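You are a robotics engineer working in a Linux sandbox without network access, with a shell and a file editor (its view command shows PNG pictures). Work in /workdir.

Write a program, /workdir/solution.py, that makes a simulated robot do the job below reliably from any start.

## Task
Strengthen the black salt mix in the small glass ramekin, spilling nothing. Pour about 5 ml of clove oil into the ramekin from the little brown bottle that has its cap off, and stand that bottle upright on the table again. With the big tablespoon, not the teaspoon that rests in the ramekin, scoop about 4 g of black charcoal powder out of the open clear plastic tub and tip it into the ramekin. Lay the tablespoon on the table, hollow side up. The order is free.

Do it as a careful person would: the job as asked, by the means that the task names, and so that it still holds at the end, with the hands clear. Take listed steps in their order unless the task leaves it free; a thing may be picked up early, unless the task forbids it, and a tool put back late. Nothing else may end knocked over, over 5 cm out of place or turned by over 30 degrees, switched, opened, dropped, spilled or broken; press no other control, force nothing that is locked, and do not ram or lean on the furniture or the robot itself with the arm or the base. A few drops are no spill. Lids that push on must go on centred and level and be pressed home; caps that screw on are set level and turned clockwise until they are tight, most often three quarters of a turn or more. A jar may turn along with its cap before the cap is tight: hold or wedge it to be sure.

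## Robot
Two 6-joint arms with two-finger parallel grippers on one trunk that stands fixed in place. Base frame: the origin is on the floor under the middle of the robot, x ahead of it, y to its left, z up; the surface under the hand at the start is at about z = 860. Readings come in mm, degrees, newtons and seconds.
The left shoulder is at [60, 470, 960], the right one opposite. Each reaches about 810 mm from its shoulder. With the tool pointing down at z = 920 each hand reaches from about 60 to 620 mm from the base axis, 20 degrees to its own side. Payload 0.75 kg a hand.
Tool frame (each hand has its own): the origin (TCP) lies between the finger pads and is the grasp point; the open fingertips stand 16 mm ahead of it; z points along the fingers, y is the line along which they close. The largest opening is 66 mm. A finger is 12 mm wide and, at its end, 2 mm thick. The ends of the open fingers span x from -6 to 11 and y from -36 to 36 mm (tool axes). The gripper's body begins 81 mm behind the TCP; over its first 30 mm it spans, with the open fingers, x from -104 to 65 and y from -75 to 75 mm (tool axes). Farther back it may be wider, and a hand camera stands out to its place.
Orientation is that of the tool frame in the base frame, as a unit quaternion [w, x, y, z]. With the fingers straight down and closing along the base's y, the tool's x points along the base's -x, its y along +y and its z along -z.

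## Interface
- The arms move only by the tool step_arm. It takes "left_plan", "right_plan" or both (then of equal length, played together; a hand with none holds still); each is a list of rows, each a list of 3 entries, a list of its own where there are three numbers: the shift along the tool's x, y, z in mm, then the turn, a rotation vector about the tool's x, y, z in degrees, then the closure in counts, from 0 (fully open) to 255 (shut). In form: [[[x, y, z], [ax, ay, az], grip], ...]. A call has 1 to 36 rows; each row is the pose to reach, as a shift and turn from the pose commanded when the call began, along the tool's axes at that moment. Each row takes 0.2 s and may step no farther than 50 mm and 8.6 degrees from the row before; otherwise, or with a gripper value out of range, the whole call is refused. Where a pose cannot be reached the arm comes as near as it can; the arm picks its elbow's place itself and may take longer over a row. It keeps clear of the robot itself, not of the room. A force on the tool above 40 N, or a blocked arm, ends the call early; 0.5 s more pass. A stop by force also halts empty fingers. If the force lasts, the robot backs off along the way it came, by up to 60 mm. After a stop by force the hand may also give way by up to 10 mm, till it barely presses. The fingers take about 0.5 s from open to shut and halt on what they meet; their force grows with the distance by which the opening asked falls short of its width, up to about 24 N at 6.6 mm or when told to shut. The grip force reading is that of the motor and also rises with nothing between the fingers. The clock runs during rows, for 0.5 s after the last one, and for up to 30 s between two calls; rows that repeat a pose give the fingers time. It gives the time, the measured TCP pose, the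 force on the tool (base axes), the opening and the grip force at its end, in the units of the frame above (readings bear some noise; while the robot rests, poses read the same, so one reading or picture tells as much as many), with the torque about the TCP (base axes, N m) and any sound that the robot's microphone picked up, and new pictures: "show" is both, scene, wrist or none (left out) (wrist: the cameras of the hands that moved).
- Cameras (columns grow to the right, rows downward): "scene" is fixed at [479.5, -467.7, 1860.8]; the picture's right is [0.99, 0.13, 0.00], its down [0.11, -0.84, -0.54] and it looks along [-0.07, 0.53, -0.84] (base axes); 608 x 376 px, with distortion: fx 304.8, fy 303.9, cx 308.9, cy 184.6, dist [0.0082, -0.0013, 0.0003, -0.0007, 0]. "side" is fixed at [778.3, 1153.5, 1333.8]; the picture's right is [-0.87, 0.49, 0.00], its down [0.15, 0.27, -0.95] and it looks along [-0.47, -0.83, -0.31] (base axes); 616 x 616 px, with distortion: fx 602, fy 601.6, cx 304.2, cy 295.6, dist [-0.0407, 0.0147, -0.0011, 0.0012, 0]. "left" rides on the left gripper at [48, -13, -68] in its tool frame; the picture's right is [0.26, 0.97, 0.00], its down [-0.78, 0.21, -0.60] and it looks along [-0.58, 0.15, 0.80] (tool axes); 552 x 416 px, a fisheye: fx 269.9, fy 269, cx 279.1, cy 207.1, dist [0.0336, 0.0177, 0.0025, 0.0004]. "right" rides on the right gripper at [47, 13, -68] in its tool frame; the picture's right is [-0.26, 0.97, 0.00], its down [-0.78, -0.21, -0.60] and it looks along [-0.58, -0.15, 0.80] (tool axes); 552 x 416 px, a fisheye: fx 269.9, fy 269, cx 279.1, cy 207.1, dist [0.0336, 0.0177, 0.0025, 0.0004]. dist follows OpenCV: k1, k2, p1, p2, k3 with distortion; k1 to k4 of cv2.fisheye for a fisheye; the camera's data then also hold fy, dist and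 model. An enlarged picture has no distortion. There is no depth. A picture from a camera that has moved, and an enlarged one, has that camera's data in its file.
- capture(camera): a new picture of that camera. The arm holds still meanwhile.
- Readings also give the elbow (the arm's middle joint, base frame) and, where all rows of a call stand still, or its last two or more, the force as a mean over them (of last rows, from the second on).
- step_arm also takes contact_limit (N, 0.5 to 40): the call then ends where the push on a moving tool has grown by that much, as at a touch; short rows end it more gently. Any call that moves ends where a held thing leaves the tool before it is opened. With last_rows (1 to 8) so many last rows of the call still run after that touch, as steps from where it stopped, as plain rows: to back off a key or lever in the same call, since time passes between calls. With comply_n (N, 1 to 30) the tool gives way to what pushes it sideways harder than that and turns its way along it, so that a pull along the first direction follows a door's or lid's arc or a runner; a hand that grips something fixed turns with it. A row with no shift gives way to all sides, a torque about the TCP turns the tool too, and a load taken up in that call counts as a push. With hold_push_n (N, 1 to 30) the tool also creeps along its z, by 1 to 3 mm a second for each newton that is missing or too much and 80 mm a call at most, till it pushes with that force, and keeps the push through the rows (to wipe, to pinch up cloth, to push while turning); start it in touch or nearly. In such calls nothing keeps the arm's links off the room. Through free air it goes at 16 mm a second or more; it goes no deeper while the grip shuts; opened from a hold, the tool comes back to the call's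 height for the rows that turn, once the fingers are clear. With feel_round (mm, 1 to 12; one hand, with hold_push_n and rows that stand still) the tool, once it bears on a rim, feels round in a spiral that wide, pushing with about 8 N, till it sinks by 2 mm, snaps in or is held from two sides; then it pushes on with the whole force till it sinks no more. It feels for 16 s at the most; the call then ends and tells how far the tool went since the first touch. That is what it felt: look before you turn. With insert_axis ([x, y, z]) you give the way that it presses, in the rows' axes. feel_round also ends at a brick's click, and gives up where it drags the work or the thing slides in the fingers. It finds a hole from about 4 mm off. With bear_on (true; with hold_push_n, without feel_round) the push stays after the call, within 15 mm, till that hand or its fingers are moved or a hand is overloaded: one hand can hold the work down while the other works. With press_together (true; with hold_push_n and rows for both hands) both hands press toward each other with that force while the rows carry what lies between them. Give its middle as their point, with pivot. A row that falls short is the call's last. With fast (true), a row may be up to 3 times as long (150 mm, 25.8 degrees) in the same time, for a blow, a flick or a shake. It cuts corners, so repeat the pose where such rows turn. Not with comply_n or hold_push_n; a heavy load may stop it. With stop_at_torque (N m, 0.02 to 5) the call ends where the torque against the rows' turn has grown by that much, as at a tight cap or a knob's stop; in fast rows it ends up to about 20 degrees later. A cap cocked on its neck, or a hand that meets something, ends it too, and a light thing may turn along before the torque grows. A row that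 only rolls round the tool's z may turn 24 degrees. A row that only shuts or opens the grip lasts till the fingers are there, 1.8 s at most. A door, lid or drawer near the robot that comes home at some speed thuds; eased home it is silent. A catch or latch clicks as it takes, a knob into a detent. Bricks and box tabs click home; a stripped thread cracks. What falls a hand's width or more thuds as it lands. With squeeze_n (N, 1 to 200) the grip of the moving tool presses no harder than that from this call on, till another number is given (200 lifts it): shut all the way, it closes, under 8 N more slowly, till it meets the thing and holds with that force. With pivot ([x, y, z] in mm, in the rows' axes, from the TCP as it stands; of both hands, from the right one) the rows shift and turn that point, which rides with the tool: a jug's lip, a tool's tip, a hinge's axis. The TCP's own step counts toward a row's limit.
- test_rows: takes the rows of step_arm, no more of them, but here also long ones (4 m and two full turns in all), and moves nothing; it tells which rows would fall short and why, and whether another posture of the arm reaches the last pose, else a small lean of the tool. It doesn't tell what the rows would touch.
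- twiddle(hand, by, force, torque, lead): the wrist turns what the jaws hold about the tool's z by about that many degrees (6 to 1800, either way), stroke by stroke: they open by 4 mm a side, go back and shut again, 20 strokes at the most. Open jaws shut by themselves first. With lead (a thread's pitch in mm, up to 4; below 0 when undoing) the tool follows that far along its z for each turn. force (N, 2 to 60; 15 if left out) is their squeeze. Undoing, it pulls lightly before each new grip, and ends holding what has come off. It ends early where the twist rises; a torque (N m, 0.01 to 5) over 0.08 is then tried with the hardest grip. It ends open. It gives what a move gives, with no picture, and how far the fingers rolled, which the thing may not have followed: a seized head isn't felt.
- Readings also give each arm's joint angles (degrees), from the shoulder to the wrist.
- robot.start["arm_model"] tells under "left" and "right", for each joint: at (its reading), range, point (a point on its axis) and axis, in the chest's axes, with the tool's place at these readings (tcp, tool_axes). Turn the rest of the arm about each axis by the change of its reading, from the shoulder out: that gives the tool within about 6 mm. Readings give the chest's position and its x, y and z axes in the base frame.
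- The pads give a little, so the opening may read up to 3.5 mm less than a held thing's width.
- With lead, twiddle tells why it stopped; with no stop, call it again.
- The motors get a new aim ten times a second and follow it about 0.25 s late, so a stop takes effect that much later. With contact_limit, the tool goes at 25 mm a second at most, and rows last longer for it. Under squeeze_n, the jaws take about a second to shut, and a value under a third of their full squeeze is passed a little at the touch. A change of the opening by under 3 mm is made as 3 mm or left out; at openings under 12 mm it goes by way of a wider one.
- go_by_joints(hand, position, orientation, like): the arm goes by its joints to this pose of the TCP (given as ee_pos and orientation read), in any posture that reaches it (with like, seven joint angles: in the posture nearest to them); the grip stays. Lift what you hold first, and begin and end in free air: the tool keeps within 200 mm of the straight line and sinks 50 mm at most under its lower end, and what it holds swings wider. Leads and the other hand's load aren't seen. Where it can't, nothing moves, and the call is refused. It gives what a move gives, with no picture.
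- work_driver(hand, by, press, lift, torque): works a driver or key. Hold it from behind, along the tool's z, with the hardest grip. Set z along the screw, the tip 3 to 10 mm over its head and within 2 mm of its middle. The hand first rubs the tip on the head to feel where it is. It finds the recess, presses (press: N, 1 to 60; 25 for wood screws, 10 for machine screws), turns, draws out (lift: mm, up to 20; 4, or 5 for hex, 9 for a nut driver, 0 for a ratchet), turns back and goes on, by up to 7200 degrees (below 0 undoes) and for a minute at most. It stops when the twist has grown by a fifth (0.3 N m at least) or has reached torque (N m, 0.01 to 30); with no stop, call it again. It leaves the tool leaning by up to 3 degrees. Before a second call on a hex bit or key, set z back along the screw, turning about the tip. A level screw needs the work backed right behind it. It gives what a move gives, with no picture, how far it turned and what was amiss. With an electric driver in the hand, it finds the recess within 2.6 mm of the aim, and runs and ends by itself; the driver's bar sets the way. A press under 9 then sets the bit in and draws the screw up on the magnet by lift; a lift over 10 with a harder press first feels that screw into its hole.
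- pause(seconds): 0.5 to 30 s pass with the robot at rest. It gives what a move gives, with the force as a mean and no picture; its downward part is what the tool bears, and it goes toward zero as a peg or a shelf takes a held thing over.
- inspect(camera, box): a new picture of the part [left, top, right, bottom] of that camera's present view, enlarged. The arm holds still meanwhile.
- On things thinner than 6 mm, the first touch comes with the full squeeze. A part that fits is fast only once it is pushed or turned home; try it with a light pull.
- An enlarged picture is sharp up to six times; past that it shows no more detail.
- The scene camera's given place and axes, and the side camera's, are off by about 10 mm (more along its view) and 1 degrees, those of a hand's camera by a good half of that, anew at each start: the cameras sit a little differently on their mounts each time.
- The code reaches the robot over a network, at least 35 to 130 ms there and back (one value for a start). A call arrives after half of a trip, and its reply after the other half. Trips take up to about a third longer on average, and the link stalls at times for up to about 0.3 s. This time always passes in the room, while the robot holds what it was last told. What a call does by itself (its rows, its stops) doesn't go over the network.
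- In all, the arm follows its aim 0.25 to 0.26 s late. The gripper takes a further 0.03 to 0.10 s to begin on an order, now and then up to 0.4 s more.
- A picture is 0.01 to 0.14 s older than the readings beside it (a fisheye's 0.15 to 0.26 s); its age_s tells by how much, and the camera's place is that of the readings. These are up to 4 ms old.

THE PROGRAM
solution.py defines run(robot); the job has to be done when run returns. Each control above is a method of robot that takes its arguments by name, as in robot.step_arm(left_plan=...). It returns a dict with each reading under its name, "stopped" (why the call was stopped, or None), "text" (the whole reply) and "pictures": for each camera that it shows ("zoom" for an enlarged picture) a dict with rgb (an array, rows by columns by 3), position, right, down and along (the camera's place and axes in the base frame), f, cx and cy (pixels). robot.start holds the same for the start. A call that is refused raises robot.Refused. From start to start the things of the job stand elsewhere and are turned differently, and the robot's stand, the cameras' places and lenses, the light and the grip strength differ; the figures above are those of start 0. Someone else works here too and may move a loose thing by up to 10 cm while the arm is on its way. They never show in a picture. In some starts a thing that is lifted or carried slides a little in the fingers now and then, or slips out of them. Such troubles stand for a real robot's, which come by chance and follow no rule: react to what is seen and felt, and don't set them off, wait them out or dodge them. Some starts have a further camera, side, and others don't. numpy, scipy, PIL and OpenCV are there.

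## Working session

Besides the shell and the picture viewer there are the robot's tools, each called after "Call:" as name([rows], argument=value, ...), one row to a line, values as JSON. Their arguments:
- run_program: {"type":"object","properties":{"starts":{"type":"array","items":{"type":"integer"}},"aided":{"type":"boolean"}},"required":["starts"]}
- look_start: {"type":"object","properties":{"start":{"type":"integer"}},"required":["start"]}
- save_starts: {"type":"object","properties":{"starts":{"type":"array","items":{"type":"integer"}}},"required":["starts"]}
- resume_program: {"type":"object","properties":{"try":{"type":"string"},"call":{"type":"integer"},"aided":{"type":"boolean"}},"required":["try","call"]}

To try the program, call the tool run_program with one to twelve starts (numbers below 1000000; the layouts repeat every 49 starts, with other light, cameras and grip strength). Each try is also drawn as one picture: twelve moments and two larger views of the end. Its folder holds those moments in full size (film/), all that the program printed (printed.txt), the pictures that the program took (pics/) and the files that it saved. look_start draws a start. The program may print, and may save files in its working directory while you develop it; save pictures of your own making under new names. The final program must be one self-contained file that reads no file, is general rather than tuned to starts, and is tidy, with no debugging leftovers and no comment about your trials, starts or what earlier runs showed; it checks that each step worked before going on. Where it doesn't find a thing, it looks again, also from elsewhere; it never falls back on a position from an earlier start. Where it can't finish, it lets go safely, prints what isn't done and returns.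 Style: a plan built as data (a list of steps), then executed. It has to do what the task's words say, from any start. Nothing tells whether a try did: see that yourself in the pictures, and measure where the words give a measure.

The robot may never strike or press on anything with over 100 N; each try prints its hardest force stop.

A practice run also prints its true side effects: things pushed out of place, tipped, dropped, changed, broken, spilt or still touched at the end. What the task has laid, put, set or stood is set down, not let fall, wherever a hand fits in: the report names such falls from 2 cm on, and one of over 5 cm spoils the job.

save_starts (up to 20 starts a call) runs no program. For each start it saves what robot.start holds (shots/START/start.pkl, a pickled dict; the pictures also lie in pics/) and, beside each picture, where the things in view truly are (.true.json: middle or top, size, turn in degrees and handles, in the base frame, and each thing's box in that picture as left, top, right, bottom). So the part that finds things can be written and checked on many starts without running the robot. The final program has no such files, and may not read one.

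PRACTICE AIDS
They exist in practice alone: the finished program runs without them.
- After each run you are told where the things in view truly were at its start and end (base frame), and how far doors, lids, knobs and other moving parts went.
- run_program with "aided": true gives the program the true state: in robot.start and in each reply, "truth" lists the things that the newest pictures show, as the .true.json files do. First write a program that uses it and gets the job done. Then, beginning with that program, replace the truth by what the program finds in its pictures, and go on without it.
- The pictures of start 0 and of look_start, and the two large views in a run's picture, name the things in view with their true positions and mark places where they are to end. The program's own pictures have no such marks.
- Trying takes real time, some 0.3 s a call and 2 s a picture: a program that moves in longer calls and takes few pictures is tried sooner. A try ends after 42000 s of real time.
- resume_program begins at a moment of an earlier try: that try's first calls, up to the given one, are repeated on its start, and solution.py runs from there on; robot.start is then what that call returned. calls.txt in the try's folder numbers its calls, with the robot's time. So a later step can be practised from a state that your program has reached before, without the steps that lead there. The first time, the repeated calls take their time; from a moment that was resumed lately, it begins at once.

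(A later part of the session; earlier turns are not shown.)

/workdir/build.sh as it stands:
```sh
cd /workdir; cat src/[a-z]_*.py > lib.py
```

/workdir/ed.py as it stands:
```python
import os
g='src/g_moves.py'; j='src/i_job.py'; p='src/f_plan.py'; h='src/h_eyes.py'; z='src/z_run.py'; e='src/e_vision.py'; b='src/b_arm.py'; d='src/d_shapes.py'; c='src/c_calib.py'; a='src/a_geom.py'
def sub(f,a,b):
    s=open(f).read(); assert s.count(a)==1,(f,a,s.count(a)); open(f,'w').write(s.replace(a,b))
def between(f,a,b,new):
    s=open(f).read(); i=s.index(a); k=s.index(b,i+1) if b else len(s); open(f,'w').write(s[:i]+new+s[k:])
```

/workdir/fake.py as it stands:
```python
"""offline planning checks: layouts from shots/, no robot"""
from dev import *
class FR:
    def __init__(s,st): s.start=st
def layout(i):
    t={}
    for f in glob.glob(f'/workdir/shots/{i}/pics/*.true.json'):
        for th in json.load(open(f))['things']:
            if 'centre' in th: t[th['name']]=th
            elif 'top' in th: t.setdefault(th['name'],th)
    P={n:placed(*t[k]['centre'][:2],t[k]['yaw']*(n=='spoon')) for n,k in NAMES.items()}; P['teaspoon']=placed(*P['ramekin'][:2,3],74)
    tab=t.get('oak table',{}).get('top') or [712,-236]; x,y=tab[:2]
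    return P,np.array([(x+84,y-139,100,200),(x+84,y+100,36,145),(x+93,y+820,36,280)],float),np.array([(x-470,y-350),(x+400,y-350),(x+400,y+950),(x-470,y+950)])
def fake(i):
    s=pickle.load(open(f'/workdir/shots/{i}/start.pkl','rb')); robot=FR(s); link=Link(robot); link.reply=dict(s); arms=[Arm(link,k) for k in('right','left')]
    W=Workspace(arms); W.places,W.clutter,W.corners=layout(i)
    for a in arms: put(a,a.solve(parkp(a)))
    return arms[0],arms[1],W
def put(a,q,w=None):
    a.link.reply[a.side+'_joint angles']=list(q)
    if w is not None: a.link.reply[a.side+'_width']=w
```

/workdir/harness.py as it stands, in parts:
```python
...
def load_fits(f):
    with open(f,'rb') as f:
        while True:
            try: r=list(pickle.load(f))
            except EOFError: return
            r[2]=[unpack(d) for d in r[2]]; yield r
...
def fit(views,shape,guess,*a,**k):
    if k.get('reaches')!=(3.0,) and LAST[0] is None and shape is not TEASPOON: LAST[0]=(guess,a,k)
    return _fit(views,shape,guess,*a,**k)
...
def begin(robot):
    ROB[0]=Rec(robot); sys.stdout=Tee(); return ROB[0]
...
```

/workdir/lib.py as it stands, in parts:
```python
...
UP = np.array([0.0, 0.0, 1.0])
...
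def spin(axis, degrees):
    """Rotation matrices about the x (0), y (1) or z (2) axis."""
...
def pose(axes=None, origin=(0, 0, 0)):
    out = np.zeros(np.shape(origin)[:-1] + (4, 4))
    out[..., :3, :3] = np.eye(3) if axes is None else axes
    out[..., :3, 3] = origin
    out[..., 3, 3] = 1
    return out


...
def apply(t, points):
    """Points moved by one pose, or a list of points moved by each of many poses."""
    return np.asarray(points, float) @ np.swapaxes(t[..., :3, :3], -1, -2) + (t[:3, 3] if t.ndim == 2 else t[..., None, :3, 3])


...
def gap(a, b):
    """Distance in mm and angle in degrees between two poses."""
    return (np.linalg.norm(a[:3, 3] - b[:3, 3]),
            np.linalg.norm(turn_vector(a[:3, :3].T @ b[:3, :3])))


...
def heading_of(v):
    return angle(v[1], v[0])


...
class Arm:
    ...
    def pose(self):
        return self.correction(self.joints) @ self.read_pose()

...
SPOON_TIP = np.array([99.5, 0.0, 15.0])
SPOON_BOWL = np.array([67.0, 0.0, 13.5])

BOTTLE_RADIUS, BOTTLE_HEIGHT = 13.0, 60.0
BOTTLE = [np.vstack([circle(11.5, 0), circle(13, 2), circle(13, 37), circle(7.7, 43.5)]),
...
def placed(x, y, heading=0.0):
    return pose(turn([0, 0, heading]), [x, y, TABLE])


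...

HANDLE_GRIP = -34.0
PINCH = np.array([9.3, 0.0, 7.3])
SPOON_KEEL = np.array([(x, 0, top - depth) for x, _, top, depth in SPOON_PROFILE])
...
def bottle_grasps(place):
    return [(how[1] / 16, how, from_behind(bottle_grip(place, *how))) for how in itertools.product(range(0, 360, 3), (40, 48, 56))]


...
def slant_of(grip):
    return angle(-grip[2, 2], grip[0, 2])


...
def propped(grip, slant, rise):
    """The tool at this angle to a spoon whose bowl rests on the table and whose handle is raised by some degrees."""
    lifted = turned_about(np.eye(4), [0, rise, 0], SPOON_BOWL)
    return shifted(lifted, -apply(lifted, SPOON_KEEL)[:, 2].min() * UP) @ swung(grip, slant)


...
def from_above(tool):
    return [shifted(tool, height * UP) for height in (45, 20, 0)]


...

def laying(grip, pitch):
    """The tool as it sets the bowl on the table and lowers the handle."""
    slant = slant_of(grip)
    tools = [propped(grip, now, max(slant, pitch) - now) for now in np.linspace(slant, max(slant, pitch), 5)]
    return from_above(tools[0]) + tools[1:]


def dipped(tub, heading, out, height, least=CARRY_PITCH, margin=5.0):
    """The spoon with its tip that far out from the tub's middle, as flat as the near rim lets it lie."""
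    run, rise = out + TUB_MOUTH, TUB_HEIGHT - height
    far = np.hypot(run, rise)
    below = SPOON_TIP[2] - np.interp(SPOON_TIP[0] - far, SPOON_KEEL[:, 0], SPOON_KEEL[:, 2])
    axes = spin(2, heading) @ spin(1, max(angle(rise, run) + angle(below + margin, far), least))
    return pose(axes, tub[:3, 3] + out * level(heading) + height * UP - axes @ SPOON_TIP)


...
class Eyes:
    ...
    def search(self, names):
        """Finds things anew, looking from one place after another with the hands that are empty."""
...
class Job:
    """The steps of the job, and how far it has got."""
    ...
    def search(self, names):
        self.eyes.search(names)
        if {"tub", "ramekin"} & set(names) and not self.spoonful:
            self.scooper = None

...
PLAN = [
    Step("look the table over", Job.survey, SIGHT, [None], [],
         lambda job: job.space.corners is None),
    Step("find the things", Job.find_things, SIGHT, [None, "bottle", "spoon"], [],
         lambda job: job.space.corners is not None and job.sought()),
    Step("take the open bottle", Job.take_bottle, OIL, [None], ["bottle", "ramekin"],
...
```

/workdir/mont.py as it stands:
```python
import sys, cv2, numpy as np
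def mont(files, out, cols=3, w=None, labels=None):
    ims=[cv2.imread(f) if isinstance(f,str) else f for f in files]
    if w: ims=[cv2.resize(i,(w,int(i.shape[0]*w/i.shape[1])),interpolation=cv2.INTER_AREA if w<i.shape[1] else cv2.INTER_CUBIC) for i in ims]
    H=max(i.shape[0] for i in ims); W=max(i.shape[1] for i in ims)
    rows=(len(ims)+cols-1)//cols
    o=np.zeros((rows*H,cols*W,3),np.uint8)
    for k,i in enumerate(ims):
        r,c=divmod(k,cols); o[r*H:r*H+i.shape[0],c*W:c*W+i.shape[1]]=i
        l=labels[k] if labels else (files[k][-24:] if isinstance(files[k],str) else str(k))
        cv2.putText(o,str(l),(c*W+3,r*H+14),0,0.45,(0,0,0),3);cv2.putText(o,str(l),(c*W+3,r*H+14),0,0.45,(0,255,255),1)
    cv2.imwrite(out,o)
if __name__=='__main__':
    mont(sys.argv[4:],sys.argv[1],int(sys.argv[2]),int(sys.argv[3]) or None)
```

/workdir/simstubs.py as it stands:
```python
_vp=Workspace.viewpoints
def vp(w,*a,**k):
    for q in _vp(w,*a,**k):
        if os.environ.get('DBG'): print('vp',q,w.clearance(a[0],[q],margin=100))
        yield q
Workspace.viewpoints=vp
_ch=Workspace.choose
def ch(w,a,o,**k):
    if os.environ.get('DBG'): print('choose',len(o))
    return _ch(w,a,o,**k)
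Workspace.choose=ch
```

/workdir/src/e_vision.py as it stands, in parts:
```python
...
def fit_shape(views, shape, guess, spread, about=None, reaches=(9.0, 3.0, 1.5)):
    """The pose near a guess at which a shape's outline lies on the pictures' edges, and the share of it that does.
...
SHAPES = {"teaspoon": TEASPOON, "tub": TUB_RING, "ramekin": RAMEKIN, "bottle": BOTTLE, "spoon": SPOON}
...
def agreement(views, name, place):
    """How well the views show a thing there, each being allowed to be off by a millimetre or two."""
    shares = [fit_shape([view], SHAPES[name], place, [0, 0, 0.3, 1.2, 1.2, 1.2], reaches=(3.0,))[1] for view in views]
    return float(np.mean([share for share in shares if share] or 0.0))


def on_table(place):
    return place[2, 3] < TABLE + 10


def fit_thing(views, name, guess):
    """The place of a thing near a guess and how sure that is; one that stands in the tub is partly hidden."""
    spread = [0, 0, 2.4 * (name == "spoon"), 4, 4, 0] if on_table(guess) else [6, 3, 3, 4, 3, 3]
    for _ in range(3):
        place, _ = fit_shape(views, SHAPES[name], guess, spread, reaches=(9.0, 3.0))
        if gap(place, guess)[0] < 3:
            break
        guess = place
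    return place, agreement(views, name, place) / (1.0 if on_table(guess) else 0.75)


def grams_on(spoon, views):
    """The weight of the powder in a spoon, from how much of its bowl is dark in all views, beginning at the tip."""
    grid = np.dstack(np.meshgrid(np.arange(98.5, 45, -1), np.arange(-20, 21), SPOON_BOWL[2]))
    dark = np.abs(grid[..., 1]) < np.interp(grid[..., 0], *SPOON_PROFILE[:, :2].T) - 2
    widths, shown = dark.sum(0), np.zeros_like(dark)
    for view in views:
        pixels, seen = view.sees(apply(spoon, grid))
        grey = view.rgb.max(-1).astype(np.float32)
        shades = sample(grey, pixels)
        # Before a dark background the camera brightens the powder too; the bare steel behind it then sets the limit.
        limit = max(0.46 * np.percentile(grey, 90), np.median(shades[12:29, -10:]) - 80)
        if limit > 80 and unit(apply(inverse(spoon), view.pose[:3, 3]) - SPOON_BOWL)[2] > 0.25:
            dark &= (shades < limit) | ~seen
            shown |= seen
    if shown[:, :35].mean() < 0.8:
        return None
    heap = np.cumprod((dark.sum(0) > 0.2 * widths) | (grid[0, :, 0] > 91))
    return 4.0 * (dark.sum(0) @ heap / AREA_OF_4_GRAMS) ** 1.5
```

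View /tmp/m.jpg

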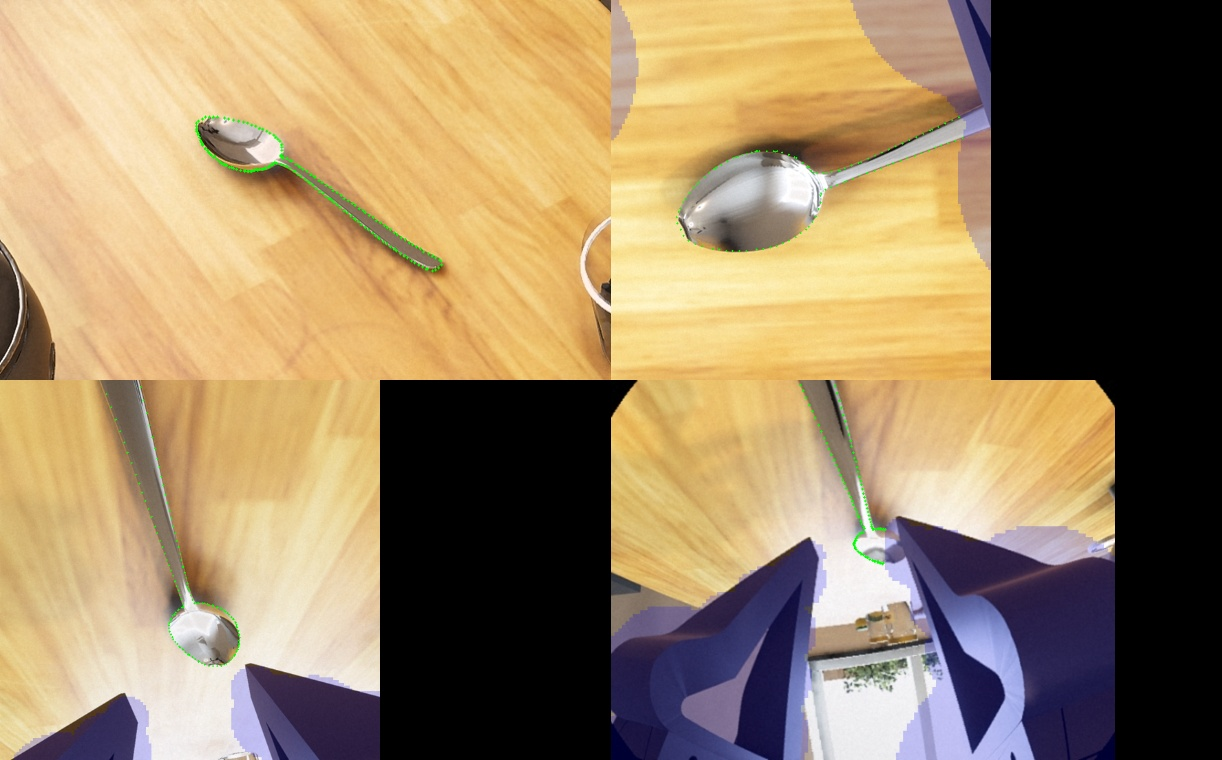

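```bash
cd /workdir; export OMP_NUM_THREADS=1; cat > e4.py <<'E'
from ed import *
between(e,"def fit_thing(","def grams_on",'''def fit_near(views, name, guess, spread, about=None):
    for _ in range(3):
        place, _ = fit_shape(views, SHAPES[name], guess, spread, about, (9.0, 3.0))
        if gap(place, guess)[0] < 3:
            break
        guess = place
    return place, agreement(views, name, place)


def fit_thing(views, name, guess):
    """The place of a thing near a guess and how sure that is; a spoon that stands in the tub is partly hidden."""
    if name != "spoon":
        return fit_near(views, name, guess, [0, 0, 0, 4, 4, 0])
    if not on_table(guess):
        place, support = fit_near(views, name, guess, [6, 3, 3, 4, 3, 3])
        return place, support / 0.75
    flat, spread = placed(*apply(guess, 10 * UP)[:2], heading_of(guess[:3, 0])), [0, 0, 2.4, 4, 4, 0]
    place, support = fit_near(views, name, guess, spread, flat)
    others = [fit_near(views, name, flat @ lie, spread, flat) for lie in SPOON_LIES if support < 0.52 and gap(flat @ lie, guess)[1] > 5]
    return max([fit for fit in others if fit[1] > support + 0.05], key=lambda fit: fit[1], default=(place, support))


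''')
sub(d,"SPOON_BOWL = np.array([67.0, 0.0, 13.5])\n","""SPOON_BOWL = np.array([67.0, 0.0, 13.5])
SPOON_LIES = [np.eye(4)] + [pose(spin(0, side * 15), [0, side * 2.6, 1]) for side in (-1, 1)]
""")
between(g,"def laying(","def dipped",'''def laying(grip, pitch):
    """The tool as it sets the bowl on the table and lowers the handle."""
    slant = slant_of(grip)
    swing = max(pitch - slant, 0)
    tools = [propped(grip, slant + share * swing, (1 - share) * min(swing, 40)) for share in np.linspace(0, 1, 5)]
    return from_above(tools[0]) + tools[1:]


''')
sub(g,"for how in itertools.product(range(0, 360, 3), (40, 48, 56))]","for how in itertools.product(range(0, 360, 3), (40, 48, 56, 64))]")
E
python e4.py; sh build.sh; cat > ft.py <<'E'
import harness,glob
from harness import *
lib.agreement=harness._agr; lib.fit_shape=harness._fit
for d in ['027_start8','026_start7','026_start28','026_start3','026_start34','026_start18']:
    out=[]
    for n,name,views,guess,a,k,p,s in load_fits('runs/%s/fits.pkl'%d):
        if n>150: break
        if name=='spoon' and p[2,3]<865 and 0.2<s<0.53:
            q,t=lib.fit_thing(views,name,p); out.append('%d%s %.2f>%.2f %d'%(n,''.join(v.side[0] for v in views),s,t,round(np.degrees(np.arcsin(q[2,1])))))
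    print(d,'; '.join(out))
E
time python ft.py
```

```text
027_start8 82s 0.37>0.51 15; 88s 0.37>0.51 15; 96sr 0.45>0.59 15; 103sr 0.36>0.51 15; 104sr 0.38>0.45 15; 107s 0.37>0.51 15; 110sr 0.37>0.52 15; 111sr 0.37>0.44 15; 114s 0.38>0.51 15; 117sr 0.37>0.51 15; 118sr 0.38>0.44 15; 121s 0.38>0.51 15; 124sr 0.36>0.51 15; 125sr 0.37>0.44 15; 128s 0.38>0.51 15; 131sr 0.37>0.51 15; 132sr 0.38>0.45 15; 135s 0.38>0.51 15; 138sr 0.39>0.51 15; 139sr 0.40>0.51 15; 140r 0.21>0.26 15; 144s 0.37>0.51 15
026_start7 55sr 0.50>0.63 15; 66sr 0.53>0.53 0; 70sr 0.49>0.58 15; 71r 0.47>0.56 15; 80sr 0.53>0.53 0; 107sr 0.50>0.60 -15
026_start28 4sr 0.48>0.48 0; 65sr 0.40>0.51 15; 66s 0.33>0.45 15; 70srl 0.39>0.51 15; 71sl 0.30>0.36 15; 77r 0.43>0.61 15; 81sr 0.35>0.53 15; 82s 0.33>0.45 15; 86srl 0.45>0.51 15; 91r 0.43>0.59 15; 95sr 0.45>0.56 -15
026_start3 8s 0.53>0.53 0; 16s 0.52>0.52 0; 23s 0.53>0.52 0; 36s 0.52>0.52 0; 44s 0.52>0.52 0; 64s 0.52>0.52 0; 78sr 0.52>0.53 0
026_start34 8sr 0.48>0.48 0; 9sl 0.21>0.21 0; 12sl 0.24>0.24 0; 16s 0.41>0.41 0; 23s 0.41>0.41 0; 43s 0.42>0.42 0; 54sr 0.49>0.49 0; 55sr 0.48>0.48 0; 121sr 0.49>0.49 0
026_start18 55s 0.29>0.29 0; 56sl 0.24>0.24 0; 63sr 0.51>0.51 0; 80sl 0.24>0.25 0
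real	0m11.418s
user	0m9.100s
sys	0m1.615s
```

```bash
cd /workdir; for s in 7 28; do echo $s; grep "fit .* spoon .* 860\. *\] d\|open .* 0 {}\|open .* 0 {'squeeze_n': 1.5\|Could not" runs/026_start$s/out.txt | awk '/fit/{ if($7>0.3) printf "f%s ",$2; next} /Could/{print "ROLL/ERR"; next} {printf "(%s %s %s) ",$4,$5,$6}'; echo; done
```

```text
7
f4 f8 ({} 24.3 27.6) f16 f36 f49 ROLL/ERR
f55 f59 f60 ({} 8.3 26.6) f66 f70 f71 ({} 8.3 27.4) ({'squeeze_n': 1.5} 9.1) ROLL/ERR
f75 f79 f80 ({} 8.6 27.2) ({'squeeze_n': 1.5} 9.4) ({} 10.4 26.8) f107 
28
f4 f8 ({} 23.5 22.2) f15 f35 f48 f49 ({} 8.3 22.5) f55 f59 ROLL/ERR
f65 f66 f70 f72 f76 f77 ({} 8.5 22.3) ({'squeeze_n': 1.5} 9.2) ROLL/ERR
f81 f82 f86 f90 f91 ({} 8.1 22.1) ({'squeeze_n': 1.5} 9.2) ROLL/ERR
f95 f99 f100 ({} 1.6 22.1) ROLL/ERR
f104 f108 f109 ({} 8.7 22.2) ({'squeeze_n': 1.5} 9.7) ({} 10.8 22.1) f172 
```

```bash
cd /workdir; export OMP_NUM_THREADS=1; python - <<'E'
from ed import *
sub(g,"HANDLE_GRIP = -34.0\nPINCH = np.array([9.3, 0.0, 7.3])","HANDLE_GRIP = -30.0\nPINCH = np.array([9.4, 0.0, 6.7])")
E
sh build.sh; cat > solution.py <<'E'
import sys; sys.path.insert(0,'/workdir')
import os, re, harness, lib
from lib import *
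def run(robot):
    n=int(re.search(r'start(\d+)',os.getcwd())[1])
    if n in (7,28,14):
        mv,lay=Job.move_spoon,lib.laying; side=1 if n==7 else -1
        def move(job):
            lib.laying=lambda g,p:[pose(spin(0,side*18),[0,side*3,2])@t for t in lay(g,p)]
            try: mv(job)
            finally: lib.laying=lay
            print('lie',job.places['spoon'][2,:3].round(2))
        lib.PLAN[:]=[s._replace(action=move) if s.action is mv else s for s in lib.PLAN]
    lib.run(harness.begin(robot))
E
python sim.py 1 2 7 13 20 24 27 29 31 33 35 2>&1 | cut -c1-170
```

```text
1 L87,40 L0,1,0,9 L(357,316,87) R54,54,15 R-12,17 R-12,27 R0,25,-125,8 R(400,-360,-80),54 | 235s cpu 7
2 L39,40 L0,1,0,9 L(228,107,39) R54,54,15 R120,17 R120,27 R130,25,125,8 R(320,-280,120),54 | 231s cpu 7
7 L27,40 L20,1,-28,9 L(562,279,27) R114,114,0 R(480,-400,-100),42 R54,33,15 R-6,17 R-6,27 R20,25,-125,8 R(480,-400,-80),54 | 265s cpu 11
13 L267,40 L20,1,-28,9 L(614,192,-87) R114,114,0 R(480,-160,120),42 R54,25,15 R66,17 R66,27 R80,45,115,8 R(480,-160,120),54 | 256s cpu 11
20 L102,40 L10,1,0,9 L(374,384,102) R54,42,15 R18,17 R18,27 R30,25,-125,8 R(470,-323,-18),54 | 229s cpu 7
24 L12,40 L20,1,-28,9 L(562,353,12) R54,54,15 R-6,17 R-6,27 R20,25,-125,8 R(440,-280,-60),54 | 229s cpu 7
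27 L60,40 L250,1,55,18 L(555,310,60) R54,42,15 R72,17 R72,27 R70,25,125,8 R(512,-375,86),54 | 234s cpu 7
29 L42,40 L240,1,28,18 L(442,142,42) R114,114,0 R(440,-280,140),42 R54,33,15 R66,17 R66,27 R80,25,125,8 R(440,-280,120),54 | 270s cpu 11
31 L42,40 L20,1,-28,9 L(659,327,42) R54,54,15 R18,17 R18,27 R20,25,-125,8 R(486,-291,-2),54 | 231s cpu 7
33 L273,40 L230,-1,28,9 L(582,212,-87) R66,33,40 R48,17 R54,27 R80,25,125,8 R(480,-280,100),54 | 235s cpu 7
35 L96,40 L30,1,0,9 L(452,391,96) R114,114,0 R(480,-200,120),42 R54,42,15 R120,17 R120,27 R90,25,125,8 R(520,-120,100),54 | 254s cpu 11
```

Call:
run_program(starts=[7,28,14,8,5,20,24,27,29,31,33,35])

```text
start 7: the program ran to its end; ended at 429 s after 332 calls; force stops 0; side effects: none; picture: runs/028_start7/film.png
truly, at the start (base frame, mm): clove oil bottle middle [562.0, 279.0, 890.0], turned 18.0 degrees; glass ramekin middle [497.0, 50.0, 879.0], turned -90.0 degrees; oak table top [762.0, -236.0, 860.0], turned -89.0 degrees; tablespoon middle [498.0, -379.0, 869.0], turned -152.0 degrees; charcoal tub middle [597.0, -149.0, 902.0], turned -27.0 degrees; teaspoon middle [509.0, 86.0, 897.0], turned -106.0 degrees
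truly, at the end (base frame, mm): clove oil bottle middle [562.0, 279.0, 890.0], turned 17.0 degrees; glass ramekin middle [497.0, 50.0, 879.0], turned -90.0 degrees; oak table top [762.0, -236.0, 860.0], turned -89.0 degrees; tablespoon middle [474.0, -404.0, 869.0], turned -82.0 degrees; charcoal tub middle [592.0, -150.0, 902.0], turned -26.0 degrees
truly, parts that move: cauldron handle turns from 0 (shut) to 207 (open) degrees: -0 at the start, -0 to -0 on the way, -0 at the end; grinder head turns from 0 (shut) to 360 (open) degrees: 0 at the start, 0 to 0 on the way, 0 at the end
lie [0.   0.26 0.97]
Done, with about 4.3 g of charcoal.

start 28: the program ran to its end; ended at 456 s after 358 calls; force stops 0; side effects: none; picture: runs/028_start28/film.png
truly, at the start (base frame, mm): clove oil bottle middle [589.0, 349.0, 890.0], turned 106.0 degrees; glass ramekin middle [550.0, 217.0, 879.0], turned -90.0 degrees; oak table top [762.0, -186.0, 860.0], turned -89.0 degrees; tablespoon middle [465.0, -198.0, 869.0], turned 175.0 degrees; charcoal tub middle [496.0, 13.0, 902.0], turned 164.0 degrees; teaspoon middle [562.0, 253.0, 897.0], turned -106.0 degrees
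truly, at the end (base frame, mm): clove oil bottle middle [590.0, 350.0, 890.0], turned 106.0 degrees; glass ramekin middle [550.0, 217.0, 879.0], turned -90.0 degrees; oak table top [762.0, -186.0, 860.0], turned -89.0 degrees; tablespoon middle [443.0, -199.0, 869.0], turned 99.0 degrees; charcoal tub middle [496.0, 13.0, 902.0], turned 164.0 degrees; teaspoon middle [563.0, 253.0, 897.0], turned -105.0 degrees
truly, parts that move: cauldron handle turns from 0 (shut) to 207 (open) degrees: -0 at the start, -0 to -0 on the way, -0 at the end; grinder head turns from 0 (shut) to 360 (open) degrees: 0 at the start, 0 to 0 on the way, 0 at the end
lie [0. 0. 1.]
Done, with about 4.4 g of charcoal.

start 14: the program ran to its end; ended at 484 s after 367 calls; force stops 0; side effects: none; picture: runs/028_start14/film.png
truly, at the start (base frame, mm): clove oil bottle middle [455.0, 245.0, 890.0], turned -93.0 degrees; glass ramekin middle [500.0, 93.0, 879.0], turned -90.0 degrees; oak table top [712.0, -236.0, 860.0], turned -89.0 degrees; tablespoon middle [559.0, -223.0, 869.0], turned -118.0 degrees; charcoal tub middle [441.0, -61.0, 902.0], turned 178.0 degrees; teaspoon middle [512.0, 129.0, 897.0], turned -106.0 degrees
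truly, at the end (base frame, mm): clove oil bottle middle [456.0, 244.0, 890.0], turned -93.0 degrees; glass ramekin middle [500.0, 93.0, 879.0], turned -90.0 degrees; oak table top [712.0, -236.0, 860.0], turned -89.0 degrees; tablespoon middle [563.0, -245.0, 869.0], turned -19.0 degrees; charcoal tub middle [437.0, -62.0, 902.0], turned -180.0 degrees
truly, parts that move: cauldron handle turns from 0 (shut) to 207 (open) degrees: -0 at the start, -0 to -0 on the way, -0 at the end
lie [0. 0. 1.]
Done, with about 4.1 g of charcoal.

start 8: the program ran to its end; ended at 396 s after 315 calls; force stops 0; side effects: none; picture: runs/028_start8/film.png
truly, at the start (base frame, mm): clove oil bottle middle [576.0, 297.0, 890.0], turned -154.0 degrees; glass ramekin middle [500.0, 54.0, 879.0], turned -90.0 degrees; oak table top [712.0, -186.0, 860.0], turned -89.0 degrees; tablespoon middle [521.0, -372.0, 869.0], turned -60.0 degrees; charcoal tub middle [399.0, -159.0, 902.0], turned -87.0 degrees; teaspoon middle [512.0, 90.0, 897.0], turned -106.0 degrees
truly, at the end (base frame, mm): clove oil bottle middle [576.0, 296.0, 890.0], turned -156.0 degrees; glass ramekin middle [500.0, 54.0, 879.0], turned -90.0 degrees; oak table top [712.0, -186.0, 860.0], turned -89.0 degrees; tablespoon middle [524.0, -369.0, 869.0], turned -57.0 degrees; charcoal tub middle [396.0, -158.0, 902.0], turned -87.0 degrees
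truly, parts that move: cauldron handle turns from 0 (shut) to 207 (open) degrees: -0 at the start, -0 to -0 on the way, -0 at the end; grinder head turns from 0 (shut) to 360 (open) degrees: 0 at the start, 0 to 0 on the way, 0 at the end
Done, with about 4.5 g of charcoal.

start 5: the program ran to its end; ended at 561 s after 496 calls; force stops 0; side effects: none; picture: runs/028_start5/film.png
truly, at the start (base frame, mm): clove oil bottle middle [451.0, 366.0, 890.0], turned 22.0 degrees; glass ramekin middle [450.0, 226.0, 879.0], turned -90.0 degrees; tablespoon middle [538.0, -172.0, 869.0], turned 99.0 degrees; charcoal tub middle [330.0, 127.0, 902.0], turned -108.0 degrees; teaspoon middle [462.0, 262.0, 897.0], turned -106.0 degrees
truly, at the end (base frame, mm): clove oil bottle middle [452.0, 366.0, 890.0], turned 22.0 degrees; glass ramekin middle [450.0, 226.0, 879.0], turned -90.0 degrees; tablespoon middle [517.0, -161.0, 869.0], turned 101.0 degrees; charcoal tub middle [330.0, 127.0, 902.0], turned -108.0 degrees; teaspoon middle [463.0, 262.0, 897.0], turned -105.0 degrees
truly, parts that move: cauldron handle turns from 0 (shut) to 207 (open) degrees: -0 at the start, -0 to -0 on the way, -0 at the end; grinder head turns from 0 (shut) to 360 (open) degrees: 0 at the start, 0 to 0 on the way, 0 at the end
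Could not scoop the charcoal: the spoon has come up empty
Could not scoop the charcoal: the spoon has come up empty
Done, with about 4.6 g of charcoal.

start 20: the program ran to its end; ended at 455 s after 381 calls; force stops 0; side effects: none; picture: runs/028_start20/film.png
truly, at the start (base frame, mm): clove oil bottle middle [374.0, 384.0, 890.0], turned 177.0 degrees; glass ramekin middle [393.0, 100.0, 879.0], turned -90.0 degrees; oak table top [662.0, -186.0, 860.0], turned -89.0 degrees; tablespoon middle [470.0, -323.0, 869.0], turned -18.0 degrees; charcoal tub middle [471.0, -70.0, 902.0], turned -112.0 degrees; teaspoon middle [405.0, 136.0, 897.0], turned -106.0 degrees
truly, at the end (base frame, mm): clove oil bottle middle [374.0, 384.0, 890.0], turned 171.0 degrees; glass ramekin middle [393.0, 100.0, 879.0], turned -90.0 degrees; oak table top [662.0, -186.0, 860.0], turned -89.0 degrees; tablespoon middle [475.0, -321.0, 869.0], turned -17.0 degrees; charcoal tub middle [469.0, -70.0, 902.0], turned -110.0 degrees; teaspoon middle [405.0, 136.0, 897.0], turned -106.0 degrees
truly, parts that move: cauldron handle turns from 0 (shut) to 207 (open) degrees: -0 at the start, -0 to -0 on the way, -0 at the end; grinder head turns from 0 (shut) to 360 (open) degrees: 0 at the start, 0 to 0 on the way, 0 at the end
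Could not take the open bottle: the bottle has slid down in the fingers
Could not take the open bottle: the bottle has slid down in the fingers
Done, with about 4.3 g of charcoal.

start 24: the program ran to its end; ended at 342 s after 242 calls; force stops 0; side effects: none; picture: runs/028_start24/film.png
truly, at the start (base frame, mm): clove oil bottle middle [562.0, 353.0, 890.0], turned -85.0 degrees; glass ramekin middle [500.0, 141.0, 879.0], turned -90.0 degrees; oak table top [712.0, -236.0, 860.0], turned -89.0 degrees; tablespoon middle [439.0, -272.0, 869.0], turned -91.0 degrees; charcoal tub middle [416.0, -36.0, 902.0], turned -168.0 degrees; teaspoon middle [512.0, 177.0, 897.0], turned -106.0 degrees
truly, at the end (base frame, mm): clove oil bottle middle [562.0, 352.0, 890.0], turned -86.0 degrees; glass ramekin middle [500.0, 141.0, 879.0], turned -90.0 degrees; oak table top [712.0, -236.0, 860.0], turned -89.0 degrees; tablespoon middle [448.0, -278.0, 869.0], turned -58.0 degrees; charcoal tub middle [414.0, -36.0, 902.0], turned -167.0 degrees
truly, parts that move: cauldron handle turns from 0 (shut) to 207 (open) degrees: -0 at the start, -0 to -0 on the way, -0 at the end
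Done, with about 3.8 g of charcoal.

start 27: the program ran to its end; ended at 436 s after 368 calls; force stops 0; side effects: none; picture: runs/028_start27/film.png
truly, at the start (base frame, mm): clove oil bottle middle [555.0, 310.0, 890.0], turned -156.0 degrees; glass ramekin middle [550.0, 54.0, 879.0], turned -90.0 degrees; oak table top [762.0, -286.0, 860.0], turned -89.0 degrees; tablespoon middle [512.0, -375.0, 869.0], turned 86.0 degrees; charcoal tub middle [575.0, -200.0, 902.0], turned 71.0 degrees; teaspoon middle [562.0, 90.0, 897.0], turned -106.0 degrees
truly, at the end (base frame, mm): clove oil bottle middle [556.0, 310.0, 890.0], turned -147.0 degrees; glass ramekin middle [550.0, 54.0, 879.0], turned -90.0 degrees; tablespoon middle [567.0, -367.0, 869.0], turned 87.0 degrees; charcoal tub middle [575.0, -200.0, 902.0], turned 71.0 degrees
truly, parts that move: cauldron handle turns from 0 (shut) to 207 (open) degrees: -0 at the start, -0 to -0 on the way, -0 at the end
Could not take the tablespoon: the spoon is not where it should be
Could not take the tablespoon: the right arm stopped: stopped in row 5 (right hand): the held thing left the tool; the commanded pose is now the measured one
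Done, with about 3.9 g of charcoal.

start 29: the program ran to its end; ended at 436 s after 331 calls; force stops 0; side effects: none; picture: runs/028_start29/film.png
truly, at the start (base frame, mm): clove oil bottle middle [442.0, 142.0, 890.0], turned 111.0 degrees; glass ramekin middle [538.0, 50.0, 879.0], turned -90.0 degrees; oak table top [712.0, -236.0, 860.0], turned -89.0 degrees; tablespoon middle [461.0, -292.0, 869.0], turned -163.0 degrees; charcoal tub middle [577.0, -110.0, 902.0], turned -136.0 degrees; teaspoon middle [550.0, 86.0, 897.0], turned -106.0 degrees
truly, at the end (base frame, mm): clove oil bottle middle [442.0, 142.0, 890.0], turned 112.0 degrees; glass ramekin middle [538.0, 50.0, 879.0], turned -90.0 degrees; oak table top [712.0, -236.0, 860.0], turned -89.0 degrees; tablespoon middle [444.0, -200.0, 869.0], turned 119.0 degrees; charcoal tub middle [577.0, -113.0, 902.0], turned -138.0 degrees
truly, parts that move: cauldron handle turns from 0 (shut) to 207 (open) degrees: -0 at the start, -0 to -0 on the way, -0 at the end
Could not take the tablespoon: the spoon is not where it should be
Done, with about 3.5 g of charcoal.

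start 31: the program ran to its end; ended at 326 s after 258 calls; force stops 0; side effects: none; picture: runs/028_start31/film.png
truly, at the start (base frame, mm): clove oil bottle middle [659.0, 327.0, 890.0], turned -157.0 degrees; glass ramekin middle [500.0, 142.0, 879.0], turned -90.0 degrees; oak table top [712.0, -286.0, 860.0], turned -89.0 degrees; tablespoon middle [486.0, -291.0, 869.0], turned -2.0 degrees; charcoal tub middle [432.0, -44.0, 902.0], turned 60.0 degrees; teaspoon middle [512.0, 178.0, 897.0], turned -106.0 degrees
truly, at the end (base frame, mm): clove oil bottle middle [658.0, 326.0, 890.0], turned -157.0 degrees; glass ramekin middle [500.0, 142.0, 879.0], turned -90.0 degrees; oak table top [712.0, -286.0, 860.0], turned -89.0 degrees; tablespoon middle [487.0, -287.0, 869.0], turned -1.0 degrees; charcoal tub middle [430.0, -45.0, 902.0], turned 60.0 degrees
truly, parts that move: cauldron handle turns from 0 (shut) to 207 (open) degrees: -0 at the start, -0 to -0 on the way, -0 at the end; grinder head turns from 0 (shut) to 360 (open) degrees: 0 at the start, 0 to 0 on the way, 0 at the end
Done, with about 3.6 g of charcoal.

start 33: the program ran to its end; ended at 444 s after 345 calls; force stops 0; side effects: none; picture: runs/028_start33/film.png
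truly, at the start (base frame, mm): clove oil bottle middle [582.0, 212.0, 890.0], turned -9.0 degrees; glass ramekin middle [500.0, 41.0, 879.0], turned -90.0 degrees; oak table top [712.0, -286.0, 860.0], turned -89.0 degrees; tablespoon middle [484.0, -290.0, 869.0], turned 159.0 degrees; charcoal tub middle [608.0, -127.0, 902.0], turned -116.0 degrees; teaspoon middle [512.0, 77.0, 897.0], turned -106.0 degrees
truly, at the end (base frame, mm): clove oil bottle middle [582.0, 211.0, 890.0], turned -10.0 degrees; glass ramekin middle [500.0, 41.0, 879.0], turned -90.0 degrees; oak table top [712.0, -286.0, 860.0], turned -89.0 degrees; tablespoon middle [516.0, -361.0, 869.0], turned 100.0 degrees; charcoal tub middle [606.0, -128.0, 902.0], turned -114.0 degrees
truly, parts that move: cauldron handle turns from 0 (shut) to 207 (open) degrees: -0 at the start, -0 to -0 on the way, -0 at the end; grinder head turns from 0 (shut) to 360 (open) degrees: 0 at the start, 0 to 0 on the way, 0 at the end
Could not take the tablespoon: the spoon is not where it should be
Done, with about 4.3 g of charcoal.

start 35: the program ran to its end; ended at 460 s after 347 calls; force stops 0; side effects: none; picture: runs/028_start35/film.png
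truly, at the start (base frame, mm): clove oil bottle middle [452.0, 391.0, 890.0], turned -145.0 degrees; glass ramekin middle [500.0, 158.0, 879.0], turned -90.0 degrees; tablespoon middle [533.0, -112.0, 869.0], turned 172.0 degrees; charcoal tub middle [379.0, 0.0, 902.0], turned 44.0 degrees; teaspoon middle [512.0, 194.0, 897.0], turned -106.0 degrees
truly, at the end (base frame, mm): clove oil bottle middle [454.0, 391.0, 890.0], turned -143.0 degrees; glass ramekin middle [500.0, 158.0, 879.0], turned -90.0 degrees; tablespoon middle [518.0, -123.0, 869.0], turned 103.0 degrees; charcoal tub middle [381.0, -4.0, 902.0], turned 42.0 degrees
truly, parts that move: cauldron handle turns from 0 (shut) to 207 (open) degrees: -0 at the start, -0 to -0 on the way, -0 at the end
Done, with about 4.4 g of charcoal.
```

```bash
cd /workdir; for d in runs/028_*; do echo $d $(grep "weigh\|STEP scoop\|STEP put\|STEP tip" $d/out.txt | head -44 | sed 's/STEP \([a-z]*\).*/\1/; s/ *weigh [0-9]* //' | tr '\n' ' '); done; ls runs/028_start5/film | tr '\n' ' '; python mont.py /tmp/m.jpg 3 500 runs/028_start5/w*.jpg; sed -n '30,48p' src/d_shapes.py
```

```text
runs/028_start14 scoop 3.38 sl scoop 4.56 sl put 0.03 sl scoop 3.28 sl scoop 4.11 sl tip 0.0 sl
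runs/028_start20 scoop 3.3 sl scoop 4.27 sl tip 0.04 sl
runs/028_start24 scoop 3.78 l tip None
runs/028_start27 scoop 3.09 sl scoop 3.28 sl scoop 3.91 sl tip None s
runs/028_start28 scoop 3.06 sl scoop 5.65 sl put 0.0 sl scoop 4.38 sl tip 0.03 s
runs/028_start29 scoop 3.55 sl tip None s
runs/028_start31 scoop 3.61 sl tip 0.02 s
runs/028_start33 scoop 2.14 sl scoop 4.35 sl tip 0.05 s
runs/028_start35 scoop 5.02 l put 0.01 sl scoop 5.09 sl put 0.04 sl scoop 4.4 l tip None
runs/028_start5 scoop 10.57 s put 0.0 sl scoop 0.02 s scoop 8.65 s put 0.0 sl scoop 0.0 sl scoop 3.11 s scoop 6.83 s put 0.0 sl scoop 0.73 sl scoop 1.4 sl scoop 2.39 sl scoop 4.58 sl tip 0.01 s
runs/028_start7 scoop 2.08 sl scoop 2.67 sl scoop 4.27 sl tip 0.03 sl
runs/028_start8 scoop 1.8 sl scoop 4.57 sl put 0.03 sl scoop 4.5 sl tip 0.01 sl
00_0s.png 01_21s.png 02_51s.png 03_80s.png 04_111s.png 05_142s.png 06_194s.png 07_243s.png 08_306s.png 09_378s.png 10_480s.png 11_561s.png 
BOTTLE_RADIUS, BOTTLE_HEIGHT = 13.0, 60.0
BOTTLE = [np.vstack([circle(11.5, 0), circle(13, 2), circle(13, 37), circle(7.7, 43.5)]),
          np.vstack([circle(7.7, 43), circle(7.7, 59.7)])]

RAMEKIN_RADIUS, RAMEKIN_HEIGHT = 43.0, 38.0
RAMEKIN = [np.vstack([circle(37, 0, 48), circle(40.5, 4, 48), circle(43, 33, 48), circle(42.7, 37.5, 48)])]

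# The teaspoon's handle, x outwards from the ramekin's middle, in the same terms as the tablespoon.
TEASPOON_PROFILE = np.array([(14, 2.2, 34, 2), (29, 2.4, 39, 2), (44, 3.0, 43, 2), (58, 3.6, 46.5, 2), (72, 4.2, 50.5, 2),
                             (87, 4.7, 56, 2), (102, 4.6, 63, 2)])
TEASPOON = lofted([spoon_section(*row) for row in TEASPOON_PROFILE[2:]])

TUB_RADIUS, TUB_HEIGHT, TUB_RING_HEIGHT = 46.3, 84.0, 70.0
TUB_RING = lofted([np.array([(43.6, 0, 68.6), (46.3, 0, 68.6), (46.3, 0, 71.4), (43.6, 0, 71.4)]) @ turn([0, 0, a]).T
                   for a in range(0, 361, 10)])


def placed(x, y, heading=0.0):
```

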